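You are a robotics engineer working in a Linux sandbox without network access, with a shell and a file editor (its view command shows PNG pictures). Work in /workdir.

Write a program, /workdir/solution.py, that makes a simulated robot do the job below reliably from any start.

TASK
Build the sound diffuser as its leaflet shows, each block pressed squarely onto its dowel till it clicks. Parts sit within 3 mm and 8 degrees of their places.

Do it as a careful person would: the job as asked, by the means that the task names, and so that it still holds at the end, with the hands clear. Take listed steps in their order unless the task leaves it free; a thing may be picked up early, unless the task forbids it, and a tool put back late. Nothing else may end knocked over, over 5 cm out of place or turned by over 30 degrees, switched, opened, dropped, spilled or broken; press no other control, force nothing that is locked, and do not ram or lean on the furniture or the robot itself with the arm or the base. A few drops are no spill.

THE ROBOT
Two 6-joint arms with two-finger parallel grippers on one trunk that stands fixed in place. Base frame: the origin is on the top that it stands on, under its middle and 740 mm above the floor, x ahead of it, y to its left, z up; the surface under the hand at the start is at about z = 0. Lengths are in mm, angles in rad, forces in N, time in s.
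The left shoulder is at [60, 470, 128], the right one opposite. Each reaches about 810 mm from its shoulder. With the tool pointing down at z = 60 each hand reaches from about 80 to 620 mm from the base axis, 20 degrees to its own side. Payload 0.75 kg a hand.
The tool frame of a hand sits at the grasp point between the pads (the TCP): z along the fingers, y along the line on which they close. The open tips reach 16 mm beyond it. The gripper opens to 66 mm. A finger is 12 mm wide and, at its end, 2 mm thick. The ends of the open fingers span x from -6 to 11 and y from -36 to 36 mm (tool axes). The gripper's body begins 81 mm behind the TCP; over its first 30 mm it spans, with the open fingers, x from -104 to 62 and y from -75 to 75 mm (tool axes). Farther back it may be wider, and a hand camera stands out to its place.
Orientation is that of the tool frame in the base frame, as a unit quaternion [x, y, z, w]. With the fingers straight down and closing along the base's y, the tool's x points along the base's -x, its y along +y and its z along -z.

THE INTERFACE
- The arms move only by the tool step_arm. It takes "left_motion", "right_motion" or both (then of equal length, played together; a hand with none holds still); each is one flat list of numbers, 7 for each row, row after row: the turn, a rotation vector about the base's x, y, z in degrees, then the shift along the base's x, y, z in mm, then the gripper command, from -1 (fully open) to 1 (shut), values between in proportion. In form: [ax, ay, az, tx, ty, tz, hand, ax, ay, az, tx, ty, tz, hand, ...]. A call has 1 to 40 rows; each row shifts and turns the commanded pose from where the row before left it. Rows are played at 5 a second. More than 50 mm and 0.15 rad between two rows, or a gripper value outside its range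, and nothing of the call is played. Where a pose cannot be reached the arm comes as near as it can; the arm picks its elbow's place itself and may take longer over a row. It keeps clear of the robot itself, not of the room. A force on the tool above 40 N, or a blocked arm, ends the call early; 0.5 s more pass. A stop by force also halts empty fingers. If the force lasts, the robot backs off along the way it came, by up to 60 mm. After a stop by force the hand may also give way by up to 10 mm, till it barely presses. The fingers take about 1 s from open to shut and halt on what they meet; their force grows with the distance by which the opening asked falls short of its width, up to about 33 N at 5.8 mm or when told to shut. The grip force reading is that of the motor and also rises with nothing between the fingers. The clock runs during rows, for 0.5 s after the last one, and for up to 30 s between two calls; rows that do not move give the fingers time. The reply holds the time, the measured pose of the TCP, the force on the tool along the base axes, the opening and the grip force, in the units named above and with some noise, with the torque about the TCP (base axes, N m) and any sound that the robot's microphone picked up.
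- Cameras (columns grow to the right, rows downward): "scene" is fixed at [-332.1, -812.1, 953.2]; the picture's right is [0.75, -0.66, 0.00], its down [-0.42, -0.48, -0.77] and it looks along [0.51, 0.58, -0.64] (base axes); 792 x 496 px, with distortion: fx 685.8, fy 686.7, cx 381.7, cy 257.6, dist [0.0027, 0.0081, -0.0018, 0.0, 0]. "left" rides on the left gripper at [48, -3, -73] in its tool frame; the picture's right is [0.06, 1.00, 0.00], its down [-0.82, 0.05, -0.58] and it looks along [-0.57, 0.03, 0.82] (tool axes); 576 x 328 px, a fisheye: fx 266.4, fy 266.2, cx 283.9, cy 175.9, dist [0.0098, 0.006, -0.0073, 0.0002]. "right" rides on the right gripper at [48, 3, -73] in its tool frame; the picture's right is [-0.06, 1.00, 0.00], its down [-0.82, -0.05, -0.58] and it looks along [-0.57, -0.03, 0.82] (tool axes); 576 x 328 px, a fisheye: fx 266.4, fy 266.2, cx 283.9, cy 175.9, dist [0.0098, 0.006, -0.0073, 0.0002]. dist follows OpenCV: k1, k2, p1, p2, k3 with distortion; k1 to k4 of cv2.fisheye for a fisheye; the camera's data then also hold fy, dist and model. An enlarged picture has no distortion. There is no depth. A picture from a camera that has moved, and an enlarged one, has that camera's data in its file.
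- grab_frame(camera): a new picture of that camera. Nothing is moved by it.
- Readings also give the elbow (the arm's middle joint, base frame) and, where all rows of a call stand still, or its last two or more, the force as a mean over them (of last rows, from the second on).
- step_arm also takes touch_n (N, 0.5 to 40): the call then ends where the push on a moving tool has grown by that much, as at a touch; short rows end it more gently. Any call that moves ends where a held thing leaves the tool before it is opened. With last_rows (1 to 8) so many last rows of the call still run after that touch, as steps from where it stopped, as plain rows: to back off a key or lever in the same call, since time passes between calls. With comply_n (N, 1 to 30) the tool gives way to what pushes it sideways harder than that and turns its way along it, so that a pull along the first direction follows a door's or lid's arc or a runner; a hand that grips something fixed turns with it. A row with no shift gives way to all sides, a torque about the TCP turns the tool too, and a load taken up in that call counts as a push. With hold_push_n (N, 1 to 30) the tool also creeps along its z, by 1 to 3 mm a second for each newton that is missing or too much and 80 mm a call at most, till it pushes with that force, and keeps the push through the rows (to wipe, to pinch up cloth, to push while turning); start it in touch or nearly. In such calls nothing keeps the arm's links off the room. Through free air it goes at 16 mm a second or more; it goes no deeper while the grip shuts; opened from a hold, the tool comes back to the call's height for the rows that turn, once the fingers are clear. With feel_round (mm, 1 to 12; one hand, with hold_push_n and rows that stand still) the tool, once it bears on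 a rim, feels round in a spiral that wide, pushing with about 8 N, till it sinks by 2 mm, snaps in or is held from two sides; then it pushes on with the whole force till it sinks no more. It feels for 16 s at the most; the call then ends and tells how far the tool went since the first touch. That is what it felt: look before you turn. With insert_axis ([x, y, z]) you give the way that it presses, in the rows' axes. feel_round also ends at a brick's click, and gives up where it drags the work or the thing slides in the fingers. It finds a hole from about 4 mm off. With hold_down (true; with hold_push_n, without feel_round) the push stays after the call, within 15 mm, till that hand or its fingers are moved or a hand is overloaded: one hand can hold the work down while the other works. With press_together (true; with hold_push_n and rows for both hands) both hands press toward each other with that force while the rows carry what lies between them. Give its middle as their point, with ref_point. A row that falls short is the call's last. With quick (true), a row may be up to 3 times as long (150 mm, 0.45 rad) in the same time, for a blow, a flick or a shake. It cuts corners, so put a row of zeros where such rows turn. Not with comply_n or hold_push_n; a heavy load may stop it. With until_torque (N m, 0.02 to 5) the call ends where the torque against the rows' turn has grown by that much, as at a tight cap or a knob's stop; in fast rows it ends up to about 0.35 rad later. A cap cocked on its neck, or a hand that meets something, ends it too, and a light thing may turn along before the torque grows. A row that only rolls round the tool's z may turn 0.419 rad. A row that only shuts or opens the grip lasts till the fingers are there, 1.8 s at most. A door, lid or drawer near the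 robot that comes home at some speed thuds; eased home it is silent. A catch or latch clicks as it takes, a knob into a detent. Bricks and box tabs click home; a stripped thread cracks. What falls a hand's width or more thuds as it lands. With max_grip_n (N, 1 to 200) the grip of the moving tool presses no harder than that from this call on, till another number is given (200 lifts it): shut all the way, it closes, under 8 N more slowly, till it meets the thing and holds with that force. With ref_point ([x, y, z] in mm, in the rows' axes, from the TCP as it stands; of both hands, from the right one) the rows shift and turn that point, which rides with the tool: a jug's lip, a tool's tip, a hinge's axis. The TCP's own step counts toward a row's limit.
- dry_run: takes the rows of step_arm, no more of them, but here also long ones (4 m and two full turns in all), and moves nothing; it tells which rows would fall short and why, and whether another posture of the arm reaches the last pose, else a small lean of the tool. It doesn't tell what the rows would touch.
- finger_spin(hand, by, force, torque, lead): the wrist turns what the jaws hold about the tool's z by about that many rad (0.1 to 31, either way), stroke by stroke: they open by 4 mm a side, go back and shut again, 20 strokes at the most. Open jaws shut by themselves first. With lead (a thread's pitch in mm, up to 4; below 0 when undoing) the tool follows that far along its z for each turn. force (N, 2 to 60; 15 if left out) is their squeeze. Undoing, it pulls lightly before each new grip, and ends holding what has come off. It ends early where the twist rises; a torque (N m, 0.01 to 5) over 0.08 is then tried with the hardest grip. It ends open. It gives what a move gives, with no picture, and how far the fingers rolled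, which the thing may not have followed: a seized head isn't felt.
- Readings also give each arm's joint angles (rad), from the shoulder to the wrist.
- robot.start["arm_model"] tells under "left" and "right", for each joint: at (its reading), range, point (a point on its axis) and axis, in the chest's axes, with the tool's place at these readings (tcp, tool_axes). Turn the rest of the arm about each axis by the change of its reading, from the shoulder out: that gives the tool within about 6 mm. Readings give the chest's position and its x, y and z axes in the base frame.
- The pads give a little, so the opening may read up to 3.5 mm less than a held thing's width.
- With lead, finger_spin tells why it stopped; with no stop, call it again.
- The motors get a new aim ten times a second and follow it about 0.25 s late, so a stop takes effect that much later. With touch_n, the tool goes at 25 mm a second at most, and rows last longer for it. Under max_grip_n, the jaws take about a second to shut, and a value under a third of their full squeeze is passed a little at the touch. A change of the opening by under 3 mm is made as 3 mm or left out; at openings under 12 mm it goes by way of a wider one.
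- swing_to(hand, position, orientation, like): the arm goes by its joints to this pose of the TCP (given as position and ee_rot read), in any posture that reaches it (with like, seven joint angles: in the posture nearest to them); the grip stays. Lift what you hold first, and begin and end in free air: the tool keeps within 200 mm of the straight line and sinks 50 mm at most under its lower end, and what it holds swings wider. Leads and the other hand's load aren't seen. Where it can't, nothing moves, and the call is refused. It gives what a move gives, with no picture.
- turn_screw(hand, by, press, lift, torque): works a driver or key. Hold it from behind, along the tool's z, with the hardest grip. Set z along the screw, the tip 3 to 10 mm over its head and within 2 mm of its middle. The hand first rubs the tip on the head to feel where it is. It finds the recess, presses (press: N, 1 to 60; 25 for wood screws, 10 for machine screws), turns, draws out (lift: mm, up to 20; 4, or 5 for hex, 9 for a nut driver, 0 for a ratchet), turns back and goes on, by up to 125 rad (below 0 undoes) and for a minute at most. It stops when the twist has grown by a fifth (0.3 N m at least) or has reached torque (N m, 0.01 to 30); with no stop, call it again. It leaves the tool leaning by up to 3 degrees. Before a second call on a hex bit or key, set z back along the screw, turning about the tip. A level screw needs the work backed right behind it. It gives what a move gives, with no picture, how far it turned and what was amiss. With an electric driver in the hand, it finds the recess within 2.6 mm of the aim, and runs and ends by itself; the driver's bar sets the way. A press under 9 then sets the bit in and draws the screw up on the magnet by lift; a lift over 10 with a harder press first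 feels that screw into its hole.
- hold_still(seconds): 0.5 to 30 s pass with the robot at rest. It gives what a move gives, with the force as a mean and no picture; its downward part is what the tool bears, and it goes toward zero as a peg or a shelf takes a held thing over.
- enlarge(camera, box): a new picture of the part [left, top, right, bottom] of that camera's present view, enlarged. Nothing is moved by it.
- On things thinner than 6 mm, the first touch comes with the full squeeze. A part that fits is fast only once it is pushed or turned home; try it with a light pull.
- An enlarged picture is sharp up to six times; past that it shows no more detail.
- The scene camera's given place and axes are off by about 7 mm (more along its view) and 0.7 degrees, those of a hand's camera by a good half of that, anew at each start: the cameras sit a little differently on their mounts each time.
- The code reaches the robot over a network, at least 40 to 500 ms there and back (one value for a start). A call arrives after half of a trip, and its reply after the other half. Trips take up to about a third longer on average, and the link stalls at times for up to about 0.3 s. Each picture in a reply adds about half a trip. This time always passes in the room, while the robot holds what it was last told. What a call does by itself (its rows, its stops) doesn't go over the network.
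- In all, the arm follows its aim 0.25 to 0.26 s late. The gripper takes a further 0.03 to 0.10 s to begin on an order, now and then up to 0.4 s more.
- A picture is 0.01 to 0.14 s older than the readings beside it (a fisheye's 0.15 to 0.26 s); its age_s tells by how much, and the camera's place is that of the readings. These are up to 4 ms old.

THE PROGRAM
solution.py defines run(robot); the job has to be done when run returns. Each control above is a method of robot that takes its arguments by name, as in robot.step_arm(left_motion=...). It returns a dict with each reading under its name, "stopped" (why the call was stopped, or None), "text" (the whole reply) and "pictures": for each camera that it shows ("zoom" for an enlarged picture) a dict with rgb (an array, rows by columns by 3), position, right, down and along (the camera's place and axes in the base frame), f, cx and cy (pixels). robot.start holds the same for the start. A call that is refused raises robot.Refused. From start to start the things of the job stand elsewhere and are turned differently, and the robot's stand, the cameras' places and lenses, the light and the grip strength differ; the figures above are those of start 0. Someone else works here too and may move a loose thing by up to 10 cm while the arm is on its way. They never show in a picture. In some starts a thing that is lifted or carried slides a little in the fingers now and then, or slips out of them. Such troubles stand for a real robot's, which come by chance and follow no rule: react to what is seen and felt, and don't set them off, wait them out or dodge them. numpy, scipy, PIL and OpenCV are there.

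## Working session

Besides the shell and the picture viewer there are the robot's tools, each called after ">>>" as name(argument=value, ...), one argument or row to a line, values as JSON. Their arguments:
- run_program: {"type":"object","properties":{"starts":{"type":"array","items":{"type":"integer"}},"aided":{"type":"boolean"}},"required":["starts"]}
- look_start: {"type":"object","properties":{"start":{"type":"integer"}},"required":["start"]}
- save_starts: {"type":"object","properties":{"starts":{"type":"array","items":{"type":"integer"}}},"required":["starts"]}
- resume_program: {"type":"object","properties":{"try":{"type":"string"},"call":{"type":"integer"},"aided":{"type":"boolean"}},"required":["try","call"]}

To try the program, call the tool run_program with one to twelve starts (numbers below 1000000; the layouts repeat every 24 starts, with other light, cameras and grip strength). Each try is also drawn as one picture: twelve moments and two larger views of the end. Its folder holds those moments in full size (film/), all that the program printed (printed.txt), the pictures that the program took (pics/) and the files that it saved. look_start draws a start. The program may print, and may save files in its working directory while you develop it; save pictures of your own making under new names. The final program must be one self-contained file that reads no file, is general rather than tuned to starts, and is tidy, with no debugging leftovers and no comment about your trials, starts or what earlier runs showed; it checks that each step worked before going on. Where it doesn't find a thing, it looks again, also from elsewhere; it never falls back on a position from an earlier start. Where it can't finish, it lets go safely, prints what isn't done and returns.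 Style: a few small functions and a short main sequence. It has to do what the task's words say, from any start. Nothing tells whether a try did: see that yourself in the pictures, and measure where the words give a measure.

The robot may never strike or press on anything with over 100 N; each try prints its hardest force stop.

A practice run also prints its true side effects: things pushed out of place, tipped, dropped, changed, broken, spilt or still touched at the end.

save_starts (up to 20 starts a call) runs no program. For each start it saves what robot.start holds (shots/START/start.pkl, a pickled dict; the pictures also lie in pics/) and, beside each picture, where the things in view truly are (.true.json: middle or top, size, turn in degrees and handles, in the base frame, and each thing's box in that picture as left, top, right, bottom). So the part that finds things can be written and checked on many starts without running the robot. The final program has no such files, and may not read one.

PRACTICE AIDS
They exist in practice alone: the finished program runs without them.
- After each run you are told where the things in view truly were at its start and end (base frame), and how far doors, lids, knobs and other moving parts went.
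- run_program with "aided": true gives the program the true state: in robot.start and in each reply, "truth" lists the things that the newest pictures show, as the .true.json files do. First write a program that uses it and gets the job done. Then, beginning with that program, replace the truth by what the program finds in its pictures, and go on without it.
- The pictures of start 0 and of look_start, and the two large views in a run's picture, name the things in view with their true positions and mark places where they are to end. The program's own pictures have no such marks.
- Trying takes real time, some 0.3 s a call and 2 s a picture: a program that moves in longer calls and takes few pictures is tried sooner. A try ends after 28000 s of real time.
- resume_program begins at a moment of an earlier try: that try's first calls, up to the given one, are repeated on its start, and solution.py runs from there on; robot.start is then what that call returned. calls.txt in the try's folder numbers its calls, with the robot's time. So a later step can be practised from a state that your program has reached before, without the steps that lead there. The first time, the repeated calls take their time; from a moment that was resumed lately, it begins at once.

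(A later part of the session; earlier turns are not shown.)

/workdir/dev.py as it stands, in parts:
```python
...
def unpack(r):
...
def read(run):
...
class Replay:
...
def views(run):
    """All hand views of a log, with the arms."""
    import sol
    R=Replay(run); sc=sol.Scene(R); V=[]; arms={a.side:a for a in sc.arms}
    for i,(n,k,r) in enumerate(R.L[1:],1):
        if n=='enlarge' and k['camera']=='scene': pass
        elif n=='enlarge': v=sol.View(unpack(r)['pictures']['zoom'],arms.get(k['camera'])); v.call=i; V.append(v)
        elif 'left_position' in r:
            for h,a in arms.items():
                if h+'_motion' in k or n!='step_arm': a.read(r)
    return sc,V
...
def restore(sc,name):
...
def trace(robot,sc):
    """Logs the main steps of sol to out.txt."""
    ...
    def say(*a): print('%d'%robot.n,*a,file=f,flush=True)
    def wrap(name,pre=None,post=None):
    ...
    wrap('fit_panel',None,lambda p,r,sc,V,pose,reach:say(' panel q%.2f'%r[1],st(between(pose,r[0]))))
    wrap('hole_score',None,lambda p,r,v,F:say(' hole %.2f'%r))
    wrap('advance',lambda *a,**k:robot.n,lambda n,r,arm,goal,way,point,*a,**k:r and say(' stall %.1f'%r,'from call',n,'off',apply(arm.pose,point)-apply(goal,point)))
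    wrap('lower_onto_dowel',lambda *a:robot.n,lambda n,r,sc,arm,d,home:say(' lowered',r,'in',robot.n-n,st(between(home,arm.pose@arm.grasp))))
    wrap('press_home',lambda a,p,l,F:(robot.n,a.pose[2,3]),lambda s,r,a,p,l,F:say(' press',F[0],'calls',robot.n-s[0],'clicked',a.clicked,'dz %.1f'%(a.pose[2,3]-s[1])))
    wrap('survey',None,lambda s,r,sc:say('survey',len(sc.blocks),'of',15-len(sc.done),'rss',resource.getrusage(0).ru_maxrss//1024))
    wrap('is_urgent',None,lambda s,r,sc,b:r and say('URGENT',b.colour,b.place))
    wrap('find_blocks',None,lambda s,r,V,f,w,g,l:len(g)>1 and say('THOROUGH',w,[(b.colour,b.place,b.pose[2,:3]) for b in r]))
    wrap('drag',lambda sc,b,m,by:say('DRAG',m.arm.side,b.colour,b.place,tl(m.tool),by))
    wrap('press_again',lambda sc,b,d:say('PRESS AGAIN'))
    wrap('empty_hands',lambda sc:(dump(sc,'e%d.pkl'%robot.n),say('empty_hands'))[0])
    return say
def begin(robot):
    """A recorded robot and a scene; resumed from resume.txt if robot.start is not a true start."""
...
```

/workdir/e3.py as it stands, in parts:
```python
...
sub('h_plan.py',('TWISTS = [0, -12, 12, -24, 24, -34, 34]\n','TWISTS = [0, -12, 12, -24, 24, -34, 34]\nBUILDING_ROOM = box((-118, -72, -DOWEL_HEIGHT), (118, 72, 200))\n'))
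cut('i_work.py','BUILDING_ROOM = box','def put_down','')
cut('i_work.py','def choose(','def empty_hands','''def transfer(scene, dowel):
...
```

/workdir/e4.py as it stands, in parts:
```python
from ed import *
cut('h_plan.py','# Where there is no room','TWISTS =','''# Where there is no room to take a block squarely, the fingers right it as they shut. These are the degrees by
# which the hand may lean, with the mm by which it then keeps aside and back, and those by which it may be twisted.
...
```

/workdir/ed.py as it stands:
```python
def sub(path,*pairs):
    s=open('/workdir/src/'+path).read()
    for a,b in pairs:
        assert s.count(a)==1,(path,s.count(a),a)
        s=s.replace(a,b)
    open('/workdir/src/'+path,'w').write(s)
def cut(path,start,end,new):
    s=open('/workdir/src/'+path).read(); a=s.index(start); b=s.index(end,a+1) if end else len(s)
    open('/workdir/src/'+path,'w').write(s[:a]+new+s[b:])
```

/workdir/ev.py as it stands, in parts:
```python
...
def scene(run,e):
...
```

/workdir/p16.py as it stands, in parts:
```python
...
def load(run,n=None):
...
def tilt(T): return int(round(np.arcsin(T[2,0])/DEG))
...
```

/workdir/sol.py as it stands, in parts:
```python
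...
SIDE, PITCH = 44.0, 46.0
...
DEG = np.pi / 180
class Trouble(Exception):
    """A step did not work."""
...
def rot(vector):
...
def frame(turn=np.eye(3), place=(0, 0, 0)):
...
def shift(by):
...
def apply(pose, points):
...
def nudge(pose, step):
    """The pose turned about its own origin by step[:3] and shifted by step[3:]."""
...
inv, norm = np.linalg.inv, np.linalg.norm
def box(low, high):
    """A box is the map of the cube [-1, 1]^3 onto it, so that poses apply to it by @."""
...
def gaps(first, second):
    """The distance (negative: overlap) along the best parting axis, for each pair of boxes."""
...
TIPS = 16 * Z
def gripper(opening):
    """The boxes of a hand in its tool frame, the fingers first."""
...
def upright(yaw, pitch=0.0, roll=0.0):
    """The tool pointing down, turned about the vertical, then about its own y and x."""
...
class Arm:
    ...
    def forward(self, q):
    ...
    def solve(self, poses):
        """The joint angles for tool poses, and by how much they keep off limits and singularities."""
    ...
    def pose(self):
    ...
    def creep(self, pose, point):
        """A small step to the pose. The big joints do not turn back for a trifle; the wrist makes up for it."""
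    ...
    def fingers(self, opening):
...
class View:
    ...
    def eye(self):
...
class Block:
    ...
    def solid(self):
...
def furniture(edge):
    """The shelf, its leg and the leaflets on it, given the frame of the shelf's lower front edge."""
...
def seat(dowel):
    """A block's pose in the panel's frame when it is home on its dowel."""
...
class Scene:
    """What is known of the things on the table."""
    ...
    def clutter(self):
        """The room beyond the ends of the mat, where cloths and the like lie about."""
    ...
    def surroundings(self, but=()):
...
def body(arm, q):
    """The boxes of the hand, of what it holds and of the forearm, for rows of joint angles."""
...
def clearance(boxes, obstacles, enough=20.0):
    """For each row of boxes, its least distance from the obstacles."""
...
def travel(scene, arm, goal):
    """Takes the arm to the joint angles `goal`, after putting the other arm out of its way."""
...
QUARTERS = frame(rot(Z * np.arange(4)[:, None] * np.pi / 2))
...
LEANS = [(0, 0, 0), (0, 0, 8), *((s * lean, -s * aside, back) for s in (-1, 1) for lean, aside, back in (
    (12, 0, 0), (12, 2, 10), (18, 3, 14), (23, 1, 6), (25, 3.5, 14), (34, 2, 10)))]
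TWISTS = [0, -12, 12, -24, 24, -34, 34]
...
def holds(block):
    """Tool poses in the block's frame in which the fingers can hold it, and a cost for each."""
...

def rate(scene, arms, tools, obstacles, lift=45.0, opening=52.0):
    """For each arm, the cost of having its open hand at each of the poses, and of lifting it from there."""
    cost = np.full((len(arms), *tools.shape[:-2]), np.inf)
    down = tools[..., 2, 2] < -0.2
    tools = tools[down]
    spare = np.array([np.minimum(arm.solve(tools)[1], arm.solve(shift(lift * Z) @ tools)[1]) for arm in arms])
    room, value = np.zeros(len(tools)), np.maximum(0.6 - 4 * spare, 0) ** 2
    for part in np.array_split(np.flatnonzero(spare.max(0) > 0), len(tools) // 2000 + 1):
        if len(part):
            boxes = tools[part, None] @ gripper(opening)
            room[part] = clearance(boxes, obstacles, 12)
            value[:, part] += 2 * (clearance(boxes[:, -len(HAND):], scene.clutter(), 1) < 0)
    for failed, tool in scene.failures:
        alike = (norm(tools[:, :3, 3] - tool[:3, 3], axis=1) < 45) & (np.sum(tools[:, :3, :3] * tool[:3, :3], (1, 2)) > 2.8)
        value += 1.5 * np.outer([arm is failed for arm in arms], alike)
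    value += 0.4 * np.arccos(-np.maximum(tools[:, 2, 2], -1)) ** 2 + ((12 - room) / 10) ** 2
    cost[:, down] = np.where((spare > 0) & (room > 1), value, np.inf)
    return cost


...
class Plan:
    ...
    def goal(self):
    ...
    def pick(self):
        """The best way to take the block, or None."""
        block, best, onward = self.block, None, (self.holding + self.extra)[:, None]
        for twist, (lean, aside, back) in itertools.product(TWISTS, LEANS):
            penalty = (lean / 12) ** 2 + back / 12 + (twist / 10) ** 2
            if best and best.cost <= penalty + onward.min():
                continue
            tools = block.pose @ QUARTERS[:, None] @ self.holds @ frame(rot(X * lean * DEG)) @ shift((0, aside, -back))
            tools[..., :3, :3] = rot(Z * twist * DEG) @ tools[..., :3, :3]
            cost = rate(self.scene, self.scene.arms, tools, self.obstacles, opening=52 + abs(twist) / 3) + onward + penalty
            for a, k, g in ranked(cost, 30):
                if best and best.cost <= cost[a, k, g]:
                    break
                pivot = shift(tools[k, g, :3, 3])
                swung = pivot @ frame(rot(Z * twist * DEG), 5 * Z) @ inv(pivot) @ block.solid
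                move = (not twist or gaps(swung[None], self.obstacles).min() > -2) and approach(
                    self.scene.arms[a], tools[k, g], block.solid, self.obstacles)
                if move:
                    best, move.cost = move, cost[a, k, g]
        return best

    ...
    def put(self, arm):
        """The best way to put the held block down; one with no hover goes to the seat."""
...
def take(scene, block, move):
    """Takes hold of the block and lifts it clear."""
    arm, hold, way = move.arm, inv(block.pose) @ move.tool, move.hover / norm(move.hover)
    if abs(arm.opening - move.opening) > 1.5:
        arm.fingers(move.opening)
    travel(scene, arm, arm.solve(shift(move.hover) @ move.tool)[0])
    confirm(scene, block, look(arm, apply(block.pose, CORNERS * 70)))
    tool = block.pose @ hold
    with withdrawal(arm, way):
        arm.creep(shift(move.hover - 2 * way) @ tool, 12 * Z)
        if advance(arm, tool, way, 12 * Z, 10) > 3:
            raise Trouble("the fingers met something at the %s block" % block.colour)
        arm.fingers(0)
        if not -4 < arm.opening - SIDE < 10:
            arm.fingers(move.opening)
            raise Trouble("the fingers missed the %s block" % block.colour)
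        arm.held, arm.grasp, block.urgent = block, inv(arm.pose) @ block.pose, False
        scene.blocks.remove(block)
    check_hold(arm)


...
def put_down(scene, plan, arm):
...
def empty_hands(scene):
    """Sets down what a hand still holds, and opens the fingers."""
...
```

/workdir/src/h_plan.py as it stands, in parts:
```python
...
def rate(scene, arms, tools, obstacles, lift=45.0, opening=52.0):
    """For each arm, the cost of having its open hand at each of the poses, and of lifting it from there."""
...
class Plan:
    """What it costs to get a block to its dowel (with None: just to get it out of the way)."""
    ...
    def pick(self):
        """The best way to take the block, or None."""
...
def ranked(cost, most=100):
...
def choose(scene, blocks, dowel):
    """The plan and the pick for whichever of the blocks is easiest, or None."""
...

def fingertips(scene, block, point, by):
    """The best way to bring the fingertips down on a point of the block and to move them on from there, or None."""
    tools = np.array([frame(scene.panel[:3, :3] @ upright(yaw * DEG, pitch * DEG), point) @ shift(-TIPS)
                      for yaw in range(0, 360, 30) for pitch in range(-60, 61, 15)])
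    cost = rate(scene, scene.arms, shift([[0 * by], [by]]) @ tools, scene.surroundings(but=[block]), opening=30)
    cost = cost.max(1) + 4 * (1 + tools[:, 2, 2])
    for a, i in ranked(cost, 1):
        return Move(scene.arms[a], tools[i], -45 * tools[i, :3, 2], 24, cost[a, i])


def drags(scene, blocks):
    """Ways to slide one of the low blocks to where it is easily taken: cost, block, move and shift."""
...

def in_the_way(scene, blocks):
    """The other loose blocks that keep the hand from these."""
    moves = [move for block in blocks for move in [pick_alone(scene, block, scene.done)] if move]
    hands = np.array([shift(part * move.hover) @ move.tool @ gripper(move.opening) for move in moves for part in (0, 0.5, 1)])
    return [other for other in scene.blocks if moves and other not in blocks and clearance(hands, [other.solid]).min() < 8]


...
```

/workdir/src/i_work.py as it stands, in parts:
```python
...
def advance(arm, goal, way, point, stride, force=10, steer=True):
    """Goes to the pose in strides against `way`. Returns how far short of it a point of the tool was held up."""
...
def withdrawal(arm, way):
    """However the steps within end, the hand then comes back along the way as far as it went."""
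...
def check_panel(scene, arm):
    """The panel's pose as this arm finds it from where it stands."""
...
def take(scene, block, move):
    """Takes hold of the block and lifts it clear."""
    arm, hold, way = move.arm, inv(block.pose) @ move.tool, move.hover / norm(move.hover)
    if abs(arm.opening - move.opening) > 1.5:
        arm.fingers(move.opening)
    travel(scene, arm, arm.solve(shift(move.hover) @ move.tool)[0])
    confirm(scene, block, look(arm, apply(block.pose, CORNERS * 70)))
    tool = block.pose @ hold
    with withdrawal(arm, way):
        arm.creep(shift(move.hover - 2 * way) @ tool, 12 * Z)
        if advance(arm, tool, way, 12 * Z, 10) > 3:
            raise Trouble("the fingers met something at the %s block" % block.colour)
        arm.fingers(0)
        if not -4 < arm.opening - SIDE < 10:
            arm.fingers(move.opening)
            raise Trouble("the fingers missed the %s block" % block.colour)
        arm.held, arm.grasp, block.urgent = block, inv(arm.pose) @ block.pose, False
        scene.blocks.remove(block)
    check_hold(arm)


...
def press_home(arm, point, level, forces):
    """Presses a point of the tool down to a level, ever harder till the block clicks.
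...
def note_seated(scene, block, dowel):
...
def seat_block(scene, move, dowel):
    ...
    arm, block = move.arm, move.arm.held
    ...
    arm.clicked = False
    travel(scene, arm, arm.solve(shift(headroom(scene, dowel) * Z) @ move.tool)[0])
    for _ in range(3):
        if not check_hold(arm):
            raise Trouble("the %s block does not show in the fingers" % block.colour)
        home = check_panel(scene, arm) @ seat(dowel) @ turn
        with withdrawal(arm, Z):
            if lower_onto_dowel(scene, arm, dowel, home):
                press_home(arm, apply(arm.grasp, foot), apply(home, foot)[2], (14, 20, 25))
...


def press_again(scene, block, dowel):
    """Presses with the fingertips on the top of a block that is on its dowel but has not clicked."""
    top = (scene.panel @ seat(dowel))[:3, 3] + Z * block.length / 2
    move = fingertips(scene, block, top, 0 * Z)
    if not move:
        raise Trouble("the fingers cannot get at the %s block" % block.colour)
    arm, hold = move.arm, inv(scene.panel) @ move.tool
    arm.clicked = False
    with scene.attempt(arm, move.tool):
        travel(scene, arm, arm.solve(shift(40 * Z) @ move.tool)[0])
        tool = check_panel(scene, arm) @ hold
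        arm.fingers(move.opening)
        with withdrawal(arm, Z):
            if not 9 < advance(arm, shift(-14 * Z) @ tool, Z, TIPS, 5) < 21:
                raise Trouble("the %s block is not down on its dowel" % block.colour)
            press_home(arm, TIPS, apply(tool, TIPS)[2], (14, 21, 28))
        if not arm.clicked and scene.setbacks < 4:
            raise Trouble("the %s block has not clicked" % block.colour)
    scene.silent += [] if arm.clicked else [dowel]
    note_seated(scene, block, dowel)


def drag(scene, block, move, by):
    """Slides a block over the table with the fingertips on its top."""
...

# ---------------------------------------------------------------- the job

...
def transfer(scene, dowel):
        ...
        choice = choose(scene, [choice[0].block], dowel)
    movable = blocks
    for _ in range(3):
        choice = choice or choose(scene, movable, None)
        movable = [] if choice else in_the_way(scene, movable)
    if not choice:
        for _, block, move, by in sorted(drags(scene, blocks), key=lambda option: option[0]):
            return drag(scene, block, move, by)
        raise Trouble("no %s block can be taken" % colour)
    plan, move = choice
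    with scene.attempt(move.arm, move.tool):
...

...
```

```bash
cd /workdir && cat > u5.py <<'E'
from p16 import *
B=Block('black',frame(rot(X*np.pi/2),(0,0,31))); mat=box((-200,-200,0),(26,200,9))
H,_=holds(B); T0=(B.pose@QUARTERS[:,None]@H).reshape(-1,4,4); T0=T0[(T0[:,2,2]<-.99)&(T0[:,0,1]>.9)&(np.abs(T0[:,1,3])<25)]
print(T0[:,:3,3]); T0=T0[0]
res=[]
for lean in range(20,47,2):
  for aside in np.arange(-4,8,1.):
    for back in range(0,22,2):
      T=T0@frame(rot(X*lean*DEG*S))@shift((0,-S*aside,-back)) if (S:=(1 if (T0@frame(rot(X*.3)))[0,2]>0 else -1)) else 0
      for op in (62,66):
        h=T@gripper(op); G=gaps(h,B.solid[None])[:,0]; me=G.min()
        if me<0.0 or gaps(h,mat[None]).min()<1: continue
        hook=(apply(inv(T),[22,0,53])[2]); hook=16.5-hook
        if hook<4: continue
        lo,hi=-20,30
        for _ in range(8):
            g=(lo+hi)/2
            if gaps(h,np.array(furniture(shift((22+g,0,85))))).min()>1: hi=g
            else: lo=g
        res.append((hi,lean,aside,back,op,me,hook))
R=np.array(res)
for me in (0,1,2):
  for hook in (4,7,10,14):
    r=R[(R[:,5]>me)&(R[:,6]>hook)]; print(me,hook,r[r[:,0].argsort()[:2]].round(1).tolist())
E
python3 u5.py
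```

```text
[[  0. -19.  36.]]
0 4 [[-2.8, 38.0, -1.0, 12.0, 62.0, 0.4, 4.4], [-2.4, 36.0, -3.0, 12.0, 62.0, 0.2, 5.3]]
0 7 [[1.1, 32.0, -3.0, 12.0, 62.0, 0.3, 7.3], [2.1, 34.0, -1.0, 10.0, 62.0, 0.9, 8.3]]
0 10 [[4.0, 30.0, -3.0, 10.0, 62.0, 0.4, 10.2], [4.8, 30.0, -2.0, 10.0, 62.0, 1.4, 10.2]]
0 14 [[6.6, 26.0, -3.0, 8.0, 62.0, 0.8, 14.1], [7.5, 26.0, -2.0, 6.0, 62.0, 1.8, 16.1]]
1 4 [[-1.6, 36.0, -2.0, 12.0, 62.0, 1.2, 5.3], [-0.9, 34.0, -4.0, 14.0, 66.0, 1.3, 4.3]]
1 7 [[2.1, 32.0, -4.0, 12.0, 66.0, 1.3, 7.3], [2.1, 32.0, -2.0, 12.0, 62.0, 1.3, 7.3]]
1 10 [[4.8, 30.0, -2.0, 10.0, 62.0, 1.4, 10.2], [5.2, 30.0, -2.0, 8.0, 62.0, 1.4, 12.2]]
1 14 [[7.5, 26.0, -4.0, 8.0, 66.0, 1.8, 14.1], [7.5, 26.0, -2.0, 6.0, 62.0, 1.8, 16.1]]
2 4 [[-0.1, 34.0, -1.0, 14.0, 62.0, 2.3, 4.3], [-0.1, 34.0, -3.0, 14.0, 66.0, 2.3, 4.3]]
2 7 [[2.9, 32.0, -1.0, 12.0, 62.0, 2.3, 7.3], [2.9, 32.0, -3.0, 12.0, 66.0, 2.3, 7.3]]
2 10 [[5.6, 30.0, -1.0, 10.0, 62.0, 2.4, 10.2], [5.6, 30.0, -3.0, 10.0, 66.0, 2.4, 10.2]]
2 14 [[8.7, 26.0, -3.0, 8.0, 66.0, 2.8, 14.1], [8.7, 26.0, -1.0, 6.0, 62.0, 2.2, 16.1]]
```

```bash
cd /workdir && cat > /tmp/e.py <<'E'
import sys; sys.path.insert(0,'/workdir')
from ed import *
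cut('h_plan.py','def fingertips','def in_the_way','')
cut('i_work.py','def press_again','# ---------------------------------------------------------------- the job','''def press_again(scene, block, dowel):
    """Presses with the fingertips on the top of a block that is on its dowel but has not clicked."""
    top = (scene.panel @ seat(dowel))[:3, 3] + Z * block.length / 2
    tools = np.array([frame(scene.panel[:3, :3] @ upright(yaw * DEG, pitch * DEG), top) @ shift(-TIPS)
                      for yaw in range(0, 360, 45) for pitch in range(-45, 46, 15)])
    cost = rate(scene, scene.arms, tools, scene.surroundings(but=[block])) + 4 * (1 + tools[:, 2, 2])
    for a, i in ranked(cost, 1):
        arm, hold = scene.arms[a], inv(scene.panel) @ tools[i]
        scene.failures.append((arm, tools[i]))
        travel(scene, arm, arm.solve(shift(40 * Z) @ tools[i])[0])
        tool, arm.clicked = check_panel(scene, arm) @ hold, False
        arm.fingers(24)
        with withdrawal(arm, Z):
            if not 9 < advance(arm, shift(-14 * Z) @ tool, Z, TIPS, 5) < 21:
                raise Trouble("the %s block is not down on its dowel" % block.colour)
            press_home(arm, TIPS, apply(tool, TIPS)[2], (14, 21, 28))
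        if arm.clicked or scene.setbacks >= 4:
            scene.silent += [] if arm.clicked else [dowel]
            return note_seated(scene, block, dowel)
    raise Trouble("the %s block has not clicked" % block.colour)


''')
sub('i_work.py',
('''    movable = blocks
    for _ in range(3):
        choice = choice or choose(scene, movable, None)
        movable = [] if choice else in_the_way(scene, movable)
    if not choice:
        for _, block, move, by in sorted(drags(scene, blocks), key=lambda option: option[0]):
            return drag(scene, block, move, by)
        raise Trouble("no %s block can be taken" % colour)
''','''    for _ in range(3):
        choice = choice or choose(scene, blocks, None)
        blocks = [] if choice else in_the_way(scene, blocks)
    if not choice:
        raise Trouble("no %s block can be taken" % colour)
'''),
("arm.creep(shift(move.hover - 2 * way) @ tool, 12 * Z)","arm.creep(shift(move.hover - 2 * way) @ tool, TIPS)"),
("advance(arm, tool, way, 12 * Z, 10)","advance(arm, tool, way, TIPS, 10)"))
s=open('/workdir/dev.py').read()
s=s.replace("    wrap('drag',lambda sc,b,m,by:say('DRAG',m.arm.side,b.colour,b.place,tl(m.tool),by))\n","")
open('/workdir/dev.py','w').write(s)
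E
python3 /tmp/e.py && ./build.sh && cp wrapper.py solution.py && cat > u2.py <<'E'
from p16 import *
rng=np.random.default_rng(0)
sc=load('019_start36',1258); b=sc.blocks[0]; S=sc.shelf; P=b.pose
base=[(12, 0, 0), (12, 2, 10), (18, 3, 14), (23, 1, 6), (25, 3.5, 14)]
L=[base+[(28,-2,8),(32,-2,12),(36,-2,12)],base+[(30,-2,10),(34,2,10),(35,-2,12)]][int(sys.argv[1])]
sol.LEANS=[(0, 0, 0), (0, 0, 8), *((s * lean, -s * aside, back) for s in (-1, 1) for lean, aside, back in L)]
for dx in (-10,-8,-6,-4,-2,0,2):
    sc.shelf=shift(dx*X)@S; r=[]
    for i in range(4):
        b.pose=nudge(P,rng.normal(size=6)*(0,0,.015,0,1.5,0)*(i>0)); m=Plan(sc,b,None).pick()
        r.append((round(float(m.cost),1),int(np.arcsin(m.tool[2,1])/DEG),tilt(m.tool),int(m.opening)) if m else None)
    print(dx,r,flush=True)
E
(time python3 u2.py 0 > /tmp/u0.txt & python3 u2.py 1 > /tmp/u1.txt; wait; cat /tmp/u0.txt /tmp/u1.txt)
```

```text
-10 [(10.7, 36, -1, 64), (10.7, -36, 1, 62), (10.6, -36, 1, 62), (10.7, 36, -1, 64)]
-8 [(10.6, -36, 1, 64), (10.6, -36, 1, 64), (8.7, 32, -1, 62), (10.6, -36, 1, 64)]
-6 [(8.5, 32, -1, 64), (8.5, 32, -1, 64), (8.5, 32, -1, 64), (8.5, 32, -1, 64)]
-4 [(8.5, 32, -1, 66), (8.5, 32, -1, 66), (8.5, 32, -1, 66), (8.5, 32, -1, 66)]
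-2 [(6.6, -28, 1, 62), (6.6, -28, 1, 62), (6.6, -28, 1, 62), (6.6, -28, 1, 62)]
0 [(6.6, -28, 1, 64), (6.6, -28, 1, 64), (6.6, -28, 1, 64), (6.6, -28, 1, 64)]
2 [(6.6, -28, 1, 64), (6.6, -28, 1, 64), (6.6, -28, 1, 64), (6.0, -25, 1, 62)]
-10 [(10.2, 35, -1, 62), (10.2, 35, -1, 62), (10.2, 35, -1, 62), (10.2, 35, -1, 62)]
-8 [(10.1, -35, 1, 64), (10.1, -35, 1, 64), (10.1, 35, -1, 64), (10.1, 35, -1, 64)]
-6 [(10.0, -35, 1, 64), (10.0, -35, 1, 64), (10.1, -35, 1, 64), (10.0, -35, 1, 64)]
-4 [(7.5, 30, -1, 62), (7.5, 30, -1, 62), (7.5, 30, -1, 62), (7.5, 30, -1, 62)]
-2 [(7.5, 30, -1, 64), (7.5, 30, -1, 66), (7.5, 30, -1, 64), (7.5, 30, -1, 66)]
0 [(7.5, 30, -1, 66), (7.5, 30, -1, 66), (7.5, 30, -1, 66), (7.5, 30, -1, 66)]
2 [(7.5, 30, -1, 66), (7.5, 30, -1, 66), (7.5, 30, -1, 66), (6.0, -25, 1, 62)]
real	0m46.363s
user	0m45.136s
sys	0m0.191s
```

```bash
cd /workdir && cat > /tmp/e.py <<'E'
import sys; sys.path.insert(0,'/workdir')
from ed import *
sub('h_plan.py',('(25, 3.5, 14), (34, 2, 10)))]','(25, 3.5, 14), (28, -2, 8), (32, -2, 12), (36, -2, 12)))]'))
E
python3 /tmp/e.py && ./build.sh && cat > solution.py <<'E'
import sys; sys.path.insert(0,'/workdir')
import sol,dev,traceback; from sol import *
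def run(robot):
    robot,sc=dev.begin(robot); say=dev.trace(robot,sc); ALL=sol.LEANS; S=sc.shelf
    for p,lean,dx in (((434,-163,31),36,0),((508,-185,31),None,-7),((512,376,31),32,0),((313,-388,31),36,0),((367,239,31),36,0),((390,389,31),28,0),((475,-350,31),32,0)):
      try:
        b=min(sc.blocks,key=lambda b:norm(b.place-p)); sc.shelf=shift(dx*X)@S
        sol.LEANS=[l for l in ALL if lean is None or abs(l[0])==lean]
        plan=Plan(sc,b,None); m=plan.pick()
        if not m: say('no pick',p); continue
        sol.take(sc,b,m); sol.put_down(sc,plan,m.arm)
      except Exception:
        say(traceback.format_exc()[-200:]); sol.empty_hands(sc)
E
```

```text
(no output)
```

>>> resume_program(
  try="019_start36",
  call=81,
  aided=true,
)

```text
start 36: the program ran to its end; ended at 241 s after 52 calls; force stops 0; side effects: none; picture: runs/022_start36/film.png
truly, at the start (base frame, mm): diffuser panel middle [375.0, 20.0, 25.0], turned -90.0 degrees; red diffuser block middle [512.0, 376.0, 31.0], turned -8.0 degrees; yellow diffuser block middle [315.0, -311.0, 34.0], turned 107.0 degrees; black diffuser block middle [367.0, 239.0, 31.0], turned 82.0 degrees; white diffuser block middle [244.0, 197.0, 24.0], turned 20.0 degrees; teal diffuser block middle [434.0, -163.0, 31.0], turned -17.0 degrees; white diffuser block middle [279.0, 383.0, 24.0], turned 122.0 degrees; black diffuser block middle [508.0, -185.0, 31.0], turned 15.0 degrees; teal diffuser block middle [433.0, 203.0, 31.0], turned 162.0 degrees; red diffuser block middle [475.0, -350.0, 31.0], turned -84.0 degrees; yellow diffuser block middle [442.0, -238.0, 34.0], turned 91.0 degrees; teal diffuser block middle [313.0, -388.0, 31.0], turned -107.0 degrees; white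 diffuser block middle [246.0, 263.0, 24.0], turned 5.0 degrees; yellow diffuser block middle [335.0, -191.0, 34.0], turned 22.0 degrees; black diffuser block middle [499.0, 197.0, 31.0], turned 47.0 degrees; red diffuser block middle [390.0, 389.0, 31.0], turned 155.0 degrees
truly, at the end (base frame, mm): diffuser panel middle [375.0, 20.0, 25.0], turned -90.0 degrees; red diffuser block middle [529.0, 370.0, 28.0], turned 0.0 degrees; yellow diffuser block middle [315.0, -311.0, 34.0], turned 107.0 degrees; black diffuser block middle [367.0, 239.0, 31.0], turned 85.0 degrees; white diffuser block middle [244.0, 197.0, 24.0], turned 20.0 degrees; teal diffuser block middle [434.0, -163.0, 31.0], turned -18.0 degrees; white diffuser block middle [279.0, 383.0, 24.0], turned 122.0 degrees; black diffuser block middle [508.0, -185.0, 31.0], turned 16.0 degrees; teal diffuser block middle [433.0, 203.0, 31.0], turned 163.0 degrees; red diffuser block middle [166.0, -234.0, 45.0], turned -179.0 degrees; yellow diffuser block middle [442.0, -238.0, 34.0], turned 91.0 degrees; teal diffuser block middle [312.0, -386.0, 31.0], turned -11.0 degrees; white diffuser block middle [246.0, 263.0, 24.0], turned 5.0 degrees; yellow diffuser block middle [335.0, -191.0, 34.0], turned 22.0 degrees; black diffuser block middle [499.0, 197.0, 31.0], turned 60.0 degrees; red diffuser block middle [390.0, 389.0, 31.0], turned 156.0 degrees
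```

```bash
cd /workdir && cat runs/022_start36/out.txt | cut -c1-200
```

```text
81 no pick (434, -163, 31)
81 no pick (508, -185, 31)
81 take left red L [505.8 375.3  28.8] tilt -60/15 open 60.0 cost 14.1 grasp [-20.   -9.5  51.7]
84  confirm [ 0.1  1.3 -1.  -0.9]
94 /dev.py", line 81, in g
    r=fn(*a,**k)
  File "/workdir/sol.py", line 1405, in take
    raise Trouble("the fingers missed the %s block" % block.colour)
sol.Trouble: the fingers missed the red block

94 empty_hands
94 take right teal L [ 307.9 -388.2   33.5] tilt 0/-36 open 66.0 cost 10.5 grasp [-1.   0.9 16. ]
97  confirm [ 1.   0.2  1.  -0.4]
107 dev.py", line 81, in g
    r=fn(*a,**k)
  File "/workdir/sol.py", line 1405, in take
    raise Trouble("the fingers missed the %s block" % block.colour)
sol.Trouble: the fingers missed the teal block

107 empty_hands
107 no pick (367, 239, 31)
107 no pick (390, 389, 31)
107 take right red L [ 470.3 -351.4   32.9] tilt 15/-31 open 66.0 cost 9.2 grasp [28.   4.6 22.6]
109  confirm [-0.1  1.2  1.8 -0.8]
119  held q0.89 [ -2.4  -2.4 -10.9   7.9] gap 44.1
119 set_down [ 162.1 -235.6   45. ] tilt -73/-1
121  held q0.90 [-0.3 -0.2 -0.6  0.2] gap 44.1
131  stall 13.9 from call 126 off [ 0.   0.1 13.9]
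```

```bash
cd /workdir && python3 - <<'E'
import sys; sys.path.insert(0,'/workdir')
import dev,numpy as np
L=dev.read('022_start36')
for i,(n,k,r) in enumerate(L):
    if 88<i<120 and n=='step_arm':
        s='left' if 'left_motion' in k else 'right'; m=np.reshape(k[s+'_motion'],(-1,7))
        print(i,s[0],len(m),m[:,3:6].sum(0).round(1),m[-1,6].round(2),'pos',r[s+'_position'],'F',r[s+'_ft_force'],'gap',r[s+'_finger_gap'],r[s+'_grasp_force'],r['stopped'] or '')
E
```

```text
89 l 2 [ 2.2  1.6 -9.6] -0.82 pos [471.1, 412.0, 45.0] F [-4.9, -2.0, 3.5] gap 60.0 0.1 
90 l 2 [ 2.1  1.8 -9.5] -0.82 pos [473.0, 414.6, 34.8] F [-4.7, -2.9, 3.4] gap 60.0 0.0 
91 l 2 [ 1.5  0.2 -5.9] -0.82 pos [474.8, 414.9, 29.6] F [-5.4, -2.6, 3.9] gap 60.0 0.1 
92 l 3 [0. 0. 0.] 1.0 pos [475.9, 415.7, 29.3] F [-2.6, -1.3, 2.4] gap 0.0 26.0 
93 l 3 [0. 0. 0.] -0.82 pos [475.9, 416.0, 28.9] F [-3.5, 0.0, 2.7] gap 60.0 0.1 
94 l 7 [-15.4 -13.1  66.6] -0.82 pos [463.8, 407.3, 92.6] F [6.7, 2.3, -4.3] gap 60.0 0.0 
95 l 27 [-191.9   37.3  204.5] -0.82 pos [274.1, 443.2, 299.5] F [1.5, 2.4, -4.1] gap 60.0 0.0 
96 r 13 [   4.8   80.7 -211.3] -1.0 pos [277.2, -360.4, 95.9] F [2.1, 3.3, 1.6] gap 66.1 0.2 
98 r 2 [-2.5 -1.6  3.7] -1.0 pos [275.0, -362.5, 97.6] F [4.0, 5.2, -0.1] gap 66.1 0.1 
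99 r 2 [  4.3  -4.8 -13.8] -1.0 pos [279.0, -366.4, 86.6] F [-0.6, 1.3, 4.5] gap 66.1 0.0 
100 r 2 [ 5.5 -1.3 -8.3] -1.0 pos [284.4, -368.1, 77.8] F [1.9, 0.2, 3.1] gap 66.1 0.1 
101 r 2 [ 5.4 -2.3 -8.1] -1.0 pos [289.9, -370.3, 69.7] F [-0.6, 1.7, 3.9] gap 66.1 0.0 
102 r 2 [ 5.  -2.7 -8.3] -1.0 pos [294.5, -372.2, 62.0] F [0.5, 1.2, 4.8] gap 66.1 0.1 
103 r 2 [ 4.9 -3.1 -8.2] -1.0 pos [299.7, -376.1, 52.7] F [0.1, 1.8, 2.5] gap 66.1 0.1 
104 r 2 [ 3.6 -1.2 -5.5] -1.0 pos [302.9, -376.6, 47.1] F [0.0, 1.3, 5.2] gap 66.1 0.0 
105 r 3 [0. 0. 0.] 1.0 pos [303.6, -376.2, 48.9] F [-2.7, 3.2, 12.2] gap 54.7 33.0 
106 r 3 [0. 0. 0.] -1.0 pos [303.0, -375.9, 50.0] F [-2.2, -0.3, -1.3] gap 65.7 0.1 
107 r 6 [-26.9  17.7  51.8] -1.0 pos [273.3, -366.0, 92.5] F [1.5, -1.5, -6.0] gap 65.7 0.0 
108 r 8 [166.4  47.5   6.4] -1.0 pos [437.8, -314.1, 98.9] F [-7.8, -4.8, 0.7] gap 65.7 0.1 
110 r 2 [ 2.3  0.2 -2. ] -1.0 pos [440.4, -314.0, 97.2] F [-7.1, -4.4, 0.6] gap 65.7 0.1 
111 r 2 [ 4.7  0.8 -8.9] -1.0 pos [444.9, -313.5, 88.0] F [-6.1, -3.3, 1.6] gap 65.7 0.0 
112 r 2 [ 5.1  1.1 -8.5] -1.0 pos [449.5, -312.3, 78.6] F [-8.0, -3.5, 0.7] gap 65.7 0.0 
113 r 2 [ 5.8  0.6 -8.1] -1.0 pos [454.7, -311.3, 71.6] F [-6.1, -3.7, 0.7] gap 65.7 0.1 
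114 r 2 [ 5.   0.2 -8.8] -1.0 pos [459.7, -311.1, 61.9] F [-8.1, -3.9, 1.6] gap 65.7 0.0 
115 r 2 [ 5.3  0.8 -8.4] -1.0 pos [465.7, -310.5, 53.9] F [-6.1, -4.3, 2.1] gap 65.7 0.0 
116 r 2 [ 3.3  0.8 -7.4] -1.0 pos [468.9, -309.9, 46.3] F [-6.3, -4.1, 1.5] gap 65.7 0.0 
117 r 3 [0. 0. 0.] 1.0 pos [472.8, -306.9, 54.2] F [-6.0, -1.5, 10.6] gap 50.5 32.0 
118 r 6 [-32.4  -2.5  54.5] 1.0 pos [441.6, -313.0, 98.2] F [8.0, 5.9, -3.9] gap 44.1 33.0 
```

```bash
cd /workdir && cat > /tmp/e.py <<'E'
import sys; sys.path.insert(0,'/workdir')
from ed import *
sub('h_plan.py',
('''def rate(scene, arms, tools, obstacles, lift''','''def bite(block, tools):
    """For tool poses that close along the block's y, how far the pads come onto the side that they cover less."""
    way, pads = tools[..., None, :3, 1], np.swapaxes(tools[..., :3, :] @ [[2.5] * 3, [0] * 3, [16, 8, 0], [1] * 3], -1, -2)
    spots = np.array([pads + way * (y - pads[..., 1:2]) / way[..., 1:2] for y in (-SIDE / 2, SIDE / 2)])
    return (np.array([SIDE, block.length]) / 2 - np.abs(spots[..., ::2])).min(-1).max(-1).min(0)


def rate(scene, arms, tools, obstacles, lift'''),
('''            cost = rate(self.scene, self.scene.arms, tools, self.obstacles, opening=52 + abs(twist) / 3) + onward + penalty
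''','''            cost = rate(self.scene, self.scene.arms, tools, self.obstacles, opening=52 + abs(twist) / 3) + onward + penalty
            cost[:, bite(block, inv(block.pose @ QUARTERS[:, None]) @ tools) < 5] = np.inf
'''))
sub('i_work.py',('if not -4 < arm.opening - SIDE < 10:','if not -4 < arm.opening - SIDE < 14:'))
E
python3 /tmp/e.py && ./build.sh && python3 - <<'E'
import sys; sys.path.insert(0,'/workdir')
from sol import *
np.set_printoptions(suppress=True,linewidth=250,precision=1)
for c in ('white','teal'):
  b=Block(c,np.eye(4)); H,_=holds(b)
  for l,a,k in LEANS[:2]+LEANS[10:]:
    B=bite(b,H@frame(rot(X*l*DEG))@shift((0,a,-k))); print(c,l,a,k,np.percentile(B,[0,25,50,75,100]),(B>=5).sum(),len(B))
E
cat > solution.py <<'E'
import sys; sys.path.insert(0,'/workdir')
import sol,dev,traceback; from sol import *
def run(robot):
    robot,sc=dev.begin(robot); say=dev.trace(robot,sc); ALL=sol.LEANS; S=sc.shelf
    for p,lean,dx in (((313,-388,31),36,0),((442,-238,34),None,0),((434,-163,31),None,0),((508,-185,31),None,-9),((512,376,31),None,-10),((475,-350,31),36,0),((390,389,31),36,0),((367,239,31),28,0)):
      try:
        b=min(sc.blocks,key=lambda b:norm(b.place-p)); sc.shelf=shift(dx*X)@S
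        sol.LEANS=[l for l in ALL if lean is None or abs(l[0])==lean]
        plan=Plan(sc,b,None); m=plan.pick()
        if not m: say('no pick',p); continue
        sol.take(sc,b,m); sol.put_down(sc,plan,m.arm)
      except Exception:
        say(traceback.format_exc()[-200:]); sol.empty_hands(sc)
E
```

```text
white 0 0 0 [ 8.  12.  13.2 13.9 15. ] 45 45
white 0 0 8 [ 2.4  8.5 12.3 13.7 14.7] 42 45
white 12 0 0 [ 5.  11.7 12.5 13.2 14.4] 44 45
white 12 -2 10 [-2.3  2.2 10.7 12.2 14.3] 31 45
white 18 -3 14 [-8.4 -3.3  4.7  7.8 12.1] 20 45
white 23 -1 6 [-2.3  2.3 10.7 12.3 14.3] 31 45
white 25 -3.5 14 [-11.3  -5.5   1.9   6.3   9.4] 12 45
white 28 2 8 [-6.  -1.6  7.   9.6 13.3] 25 45
white 32 2 12 [-12.2  -6.2   1.    5.8   9. ] 12 45
white 36 2 12 [-14.1  -7.6  -1.    4.8   7.2] 10 45
teal 0 0 0 [ 8.  16.  18.7 19.9 21.7] 93 93
teal 0 0 8 [ 2.4 14.4 18.5 19.8 21.7] 90 93
teal 12 0 0 [ 5.  14.  17.5 19.5 21.3] 92 93
teal 12 -2 10 [-2.3 11.7 15.9 19.  21.4] 79 93
teal 18 -3 14 [-8.4  6.  12.  14.8 21.2] 72 93
teal 23 -1 6 [-2.3 11.8 15.8 18.7 21.3] 79 93
teal 25 -3.5 14 [-11.3   2.9   8.9  13.3  21. ] 64 93
teal 28 2 8 [-6.   8.1 14.  16.6 20.3] 73 93
teal 32 2 12 [-12.2   2.    8.   12.8  20.8] 62 93
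teal 36 2 12 [-14.1  -0.    6.   11.8  20.3] 60 93
```

>>> resume_program(
  try="019_start36",
  call=81,
  aided=true,
)

```text
start 36: the program crashed; ended at 302 s after 99 calls; force stops 0; side effects: dif block0 is still touched; picture: runs/023_start36/film.png
truly, at the start (base frame, mm): diffuser panel middle [375.0, 20.0, 25.0], turned -90.0 degrees; red diffuser block middle [512.0, 376.0, 31.0], turned -8.0 degrees; yellow diffuser block middle [315.0, -311.0, 34.0], turned 107.0 degrees; black diffuser block middle [367.0, 239.0, 31.0], turned 82.0 degrees; white diffuser block middle [244.0, 197.0, 24.0], turned 20.0 degrees; teal diffuser block middle [434.0, -163.0, 31.0], turned -17.0 degrees; white diffuser block middle [279.0, 383.0, 24.0], turned 122.0 degrees; black diffuser block middle [508.0, -185.0, 31.0], turned 15.0 degrees; teal diffuser block middle [433.0, 203.0, 31.0], turned 162.0 degrees; red diffuser block middle [475.0, -350.0, 31.0], turned -84.0 degrees; yellow diffuser block middle [442.0, -238.0, 34.0], turned 91.0 degrees; teal diffuser block middle [313.0, -388.0, 31.0], turned -107.0 degrees; white diffuser block middle [246.0, 263.0, 24.0], turned 5.0 degrees; yellow diffuser block middle [335.0, -191.0, 34.0], turned 22.0 degrees; black diffuser block middle [499.0, 197.0, 31.0], turned 47.0 degrees; red diffuser block middle [390.0, 389.0, 31.0], turned 155.0 degrees
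truly, at the end (base frame, mm): diffuser panel middle [375.0, 20.0, 25.0], turned -90.0 degrees; red diffuser block middle [491.0, 417.0, 58.0], turned -125.0 degrees; yellow diffuser block middle [315.0, -311.0, 34.0], turned 107.0 degrees; black diffuser block middle [367.0, 239.0, 31.0], turned 86.0 degrees; white diffuser block middle [244.0, 197.0, 24.0], turned 20.0 degrees; teal diffuser block middle [387.0, -255.0, 31.0], turned -1.0 degrees; white diffuser block middle [279.0, 383.0, 24.0], turned 122.0 degrees; black diffuser block middle [508.0, -185.0, 31.0], turned 16.0 degrees; teal diffuser block middle [433.0, 203.0, 31.0], turned 163.0 degrees; red diffuser block middle [475.0, -350.0, 31.0], turned -85.0 degrees; yellow diffuser block middle [164.0, 52.0, 25.0], turned 90.0 degrees; teal diffuser block middle [165.0, -233.0, 22.0], turned 30.0 degrees; white diffuser block middle [246.0, 263.0, 24.0], turned 5.0 degrees; yellow diffuser block middle [335.0, -191.0, 34.0], turned 22.0 degrees; black diffuser block middle [499.0, 197.0, 31.0], turned 60.0 degrees; red diffuser block middle [390.0, 389.0, 31.0], turned 156.0 degrees
py", line 11, in run
    sol.take(sc,b,m); sol.put_down(sc,plan,m.arm)
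                      ~~~~~~~~~~~~^^^^^^^^^^^^^^^
  File "/workdir/sol.py", line 1543, in put_down
    set_down(scene, move)
    ~~~~~~~~^^^^^^^^^^^^^
  File "/workdir/dev.py", line 81, in g
    r=fn(*a,**k)
  File "/workdir/sol.py", line 1430, in set_down
    travel(scene, arm, arm.solve(shift(move.hover) @ move.tool)[0])
    ~~~~~~^^^^^^^^^^^^^^^^^^^^^^^^^^^^^^^^^^^^^^^^^^^^^^^^^^^^^^^^^
  File "/workdir/sol.py", line 884, in travel
    way, pace = route(scene, mover, to), 42.0 if mover.held is None else 30.0
                ~~~~~^^^^^^^^^^^^^^^^^^
  File "/workdir/sol.py", line 861, in route
    return route(scene, arm, goal, margin / 1.6)
  File "/workdir/sol.py", line 861, in route
    return route(scene, arm, goal, margin / 1.6)
  File "/workdir/sol.py", line 862, in route
    raise Trouble("no free way for the %s arm" % arm.side)
sol.Trouble: no free way for the left arm

During handling of the above exception, another exception occurred:

Traceback (most recent call last):
  File "solution.py", line 13, in run
    say(traceback.format_exc()[-200:]); sol.empty_hands(sc)
                                        ~~~~~~~~~~~~~~~^^^^
  File "/workdir/dev.py", line 81, in g
    r=fn(*a,**k)
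  File "/workdir/sol.py", line 1579, in empty_hands
    put_down(scene, Plan(scene, arm.held, None), arm)
    ~~~~~~~~^^^^^^^^^^^^^^^^^^^^^^^^^^^^^^^^^^^^^^^^^
  File "/workdir/sol.py", line 1543, in put_down
    set_down(scene, move)
    ~~~~~~~~^^^^^^^^^^^^^
  File "/workdir/dev.py", line 81, in g
    r=fn(*a,**k)
  File "/workdir/sol.py", line 1430, in set_down
    travel(scene, arm, arm.solve(shift(move.hover) @ move.tool)[0])
    ~~~~~~^^^^^^^^^^^^^^^^^^^^^^^^^^^^^^^^^^^^^^^^^^^^^^^^^^^^^^^^^
  File "/workdir/sol.py", line 884, in travel
    way, pace = route(scene, mover, to), 42.0 if mover.held is None else 30.0
                ~~~~~^^^^^^^^^^^^^^^^^^
  File "/workdir/sol.py", line 861, in route
    return route(scene, arm, goal, margin / 1.6)
  File "/workdir/sol.py", line 861, in route
    return route(scene, arm, goal, margin / 1.6)
  File "/workdir/sol.py", line 862, in route
    raise Trouble("no free way for the %s arm" % arm.side)
sol.Trouble: no free way for the left arm
```

```bash
cd /workdir && cat runs/023_start36/out.txt | cut -c1-200
```

```text
81 take right teal L [ 307.9 -388.2   33.5] tilt 0/-36 open 66.0 cost 10.5 grasp [-1.   0.9 16. ]
84  confirm [ 0.4  1.4 -0.3 -1.4]
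94  held q0.60 [ 0.4 -0.2  0.4 12.4] gap 44.5
94 set_down [ 162.1 -235.6   22. ] tilt 0/-4
96  held q0.85 [ 0.2  0.3  1.3 -1.7] gap 44.5
106  stall 14.0 from call 102 off [-0.3  0.8 14. ]
108 take right yellow S [ 437.3 -239.3   35.9] tilt -15/0 open 56.0 cost 0.3 grasp [ 3.9 -0.  19.5]
111  confirm [-0.1  0.3  1.5 -0.9]
121  held q0.85 [ 0.7 -0.2 -0.4 -0.3] gap 42.9
121 set_down [159.6  50.4  25. ] tilt -16/0
123  held q0.85 [-0.1 -0.2 -0.2  0.2] gap 42.9
135  stall 13.2 from call 129 off [-0.   0.1 13.2]
137 take right teal L [ 429.7 -162.1   32.1] tilt 0/0 open 56.0 cost 0.3 grasp [-1.  0.  5.]
140  confirm [ 0.  -0.5 -0.5 -0.8]
150  held q0.79 [ 0.4  0.3  1.1 -1.4] gap 42.9
150 set_down [ 382.2 -255.7   31. ] tilt 0/-1
152  held q0.79 [ 0.1  0.4 -0.2  0.6] gap 42.9
162  stall 15.1 from call 158 off [ 0.3  0.6 15.1]
164 no pick (508, -185, 31)
164 take left red L [505.8 375.3  28.8] tilt -60/9 open 64.0 cost 6.2 grasp [-14.5 -12.3  42.6]
168  confirm [ 0.1  1.6 -1.  -0.8]
178  held q0.75 [ 2.2 -3.7 12.4  7.8] gap 43.3
178 set_down [160.7 -81.6  45. ] tilt 27/1
178 oute
    return route(scene, arm, goal, margin / 1.6)
  File "/workdir/sol.py", line 862, in route
    raise Trouble("no free way for the %s arm" % arm.side)
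sol.Trouble: no free way for the left arm

178 empty_hands
180  held q0.78 [ 0.5  0.3 -0.1  0.2] gap 43.3
180 set_down [160.7 -81.6  45. ] tilt 27/2
```

```bash
cd /workdir && cat > u6.py <<'E'
from p16 import *
run='023_start36'; L=dev.read(run); R=type('R',(),{})(); R.start=dev.unpack(L[0][2]); sc=dev.restore(Scene(R),f'runs/{run}/e178.pkl')
last=[r for a,k,r in L[:179] if 'left_position' in r][-1]
for a in sc.arms: a.read(last)
arm=sc.arms[1]; m=Plan(sc,arm.held,None).put(arm); goal=arm.solve(shift(m.hover)@m.tool)[0]
O=sc.surroundings(); names=['table','mat','trunk','f0','f1','shelf','leg','leaf','board']+['x%d'%i for i in range(60)]
print('q',arm.q.round(2).tolist(),'goal',goal.round(2).tolist(),arm.pose[:3,3],m.tool[:3,3],m.hover,arm.solve(arm.pose)[1])
for q in (arm.q,goal):
    G=gaps(body(arm,q)[0],O); i,j=np.unravel_index(G.argmin(),G.shape); print(G.min(),i,names[j],[clearance(body(arm,q),[z]) for z in sc.clutter()])
lifts = np.array([(x, y, 1) for x, y in ((0, 0), (-0.7, 0), (0.6, 0), (-0.3, 0.6 * arm.sign), (-1.2, arm.sign))])
for q0 in (arm.q,goal):
  for l in lifts:
    for by in (40,90,150):
        q,s=arm.solve(shift(by*l)@arm.forward(q0)); B=body(arm,np.linspace(q0,q,8)); G=gaps(B,O); k,i,j=np.unravel_index(G.argmin(),G.shape); print(l,by,'spare %.2f'%s,clearance(B,O),i,names[j])
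E
python3 u6.py
```

```text
q [-0.38, 0.22, 2.3, 1.54, 0.96, -2.62] goal [1.21, 0.74, 0.76, 0.48, 1.59, 1.75] [455.1 455.3  66.4] [168.8 -77.7  96.1] [ 0.7 -1.2 60. ] 0.33321825234686797
4.689518210114269 18 shelf [array([20.]), array([-18.6])]
51.02231224994133 18 mat [array([20.]), array([20.])]
[0. 0. 1.] 40 spare 0.51 [  4.7  -1.1  -6.9  -9.9 -10.5 -11.1 -11.5 -11.8] 18 shelf
[0. 0. 1.] 90 spare 0.67 [  4.7  -8.8 -12.6 -14.4 -15.4  -3.   -3.4   1.9] 18 shelf
[0. 0. 1.] 150 spare 0.77 [  4.7 -13.8 -18.8 -12.9  -5.4   3.   12.4  20. ] 18 shelf
[-0.7  0.   1. ] 40 spare 0.47 [ 4.7 -1.5 -1.5  1.7  5.1  8.6 12.3 16. ] 18 shelf
[-0.7  0.   1. ] 90 spare 0.59 [ 4.7 -2.3  3.8 10.7 19.7 20.  20.  20. ] 18 shelf
[-0.7  0.   1. ] 150 spare 0.61 [ 4.7 -2.3  7.2 20.  20.  20.  20.  20. ] 18 shelf
[0.6 0.  1. ] 40 spare 0.54 [  4.7  -0.9  -6.6 -12.4 -18.3 -24.2 -30.3 -32. ] 18 shelf
[0.6 0.  1. ] 90 spare 0.67 [  4.7  -7.4 -19.9 -32.7 -22.9  -9.7 -47.4 -48.8] 18 leaf
[0.6 0.  1. ] 150 spare 0.72 [  4.7 -14.9 -33.1 -12.4 -55.5 -59.  -61.2 -62.1] 18 leaf
[-0.3  0.6  1. ] 40 spare 0.50 [ 4.7 -1.5 -6.4 -5.6 -4.5 -3.2 -1.8 -0.1] 18 shelf
[-0.3  0.6  1. ] 90 spare 0.67 [ 4.7 -8.3 -8.1 -6.8 -3.4  3.8 15.6 20. ] 18 shelf
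[-0.3  0.6  1. ] 150 spare 0.75 [  4.7 -12.5 -13.7   0.6  14.5  20.   20.   20. ] 18 shelf
[-1.2  1.   1. ] 40 spare 0.45 [ 4.7 -2.1  2.9  8.7 14.9 20.  20.  20. ] 18 shelf
[-1.2  1.   1. ] 90 spare 0.56 [ 4.7 -0.1  9.4 20.  20.  20.  20.  20. ] 18 shelf
[-1.2  1.   1. ] 150 spare 0.36 [ 4.7 -3.2 10.3 20.  20.  20.  20.  20. ] 18 shelf
[0. 0. 1.] 40 spare 0.08 [20. 20. 20. 20. 20. 20. 20. 20.] 18 mat
[0. 0. 1.] 90 spare -0.25 [20. 20. 20. 20. 20. 20. 20. 20.] 18 mat
[0. 0. 1.] 150 spare -0.25 [20. 20. 20. 20. 20. 20. 20. 20.] 18 mat
[-0.7  0.   1. ] 40 spare 0.22 [20. 20. 20. 20. 20. 20. 20. 20.] 18 mat
[-0.7  0.   1. ] 90 spare -0.07 [20. 20. 20. 20. 20. 20. 20. 20.] 18 trunk
[-0.7  0.   1. ] 150 spare -0.25 [ 20.   20.   20.   20.   20.   20.    4.7 -10.6] 12 trunk
[0.6 0.  1. ] 40 spare -0.22 [20. 20. 20. 20. 20. 20. 20. 20.] 18 mat
[0.6 0.  1. ] 90 spare -0.25 [20. 20. 20. 20. 20. 20. 20. 20.] 18 mat
[0.6 0.  1. ] 150 spare -0.25 [20. 20. 20. 20. 20. 20. 20. 20.] 18 mat
[-0.3  0.6  1. ] 40 spare 0.41 [20. 20. 20. 20. 20. 20. 20. 20.] 18 mat
[-0.3  0.6  1. ] 90 spare 0.42 [20. 20. 20. 20. 20. 20. 20. 20.] 18 mat
[-0.3  0.6  1. ] 150 spare 0.30 [20. 20. 20. 20. 20. 20. 20. 20.] 18 trunk
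[-1.2  1.   1. ] 40 spare 0.58 [20. 20. 20. 20. 20. 20. 20. 20.] 18 trunk
[-1.2  1.   1. ] 90 spare 0.60 [ 20.   20.   20.   20.   20.   10.1  -4.6 -18.6] 18 trunk
[-1.2  1.   1. ] 150 spare 0.55 [ 20.   20.   20.    2.6 -23.9 -48.5 -44.8 -29.3] 18 trunk
```

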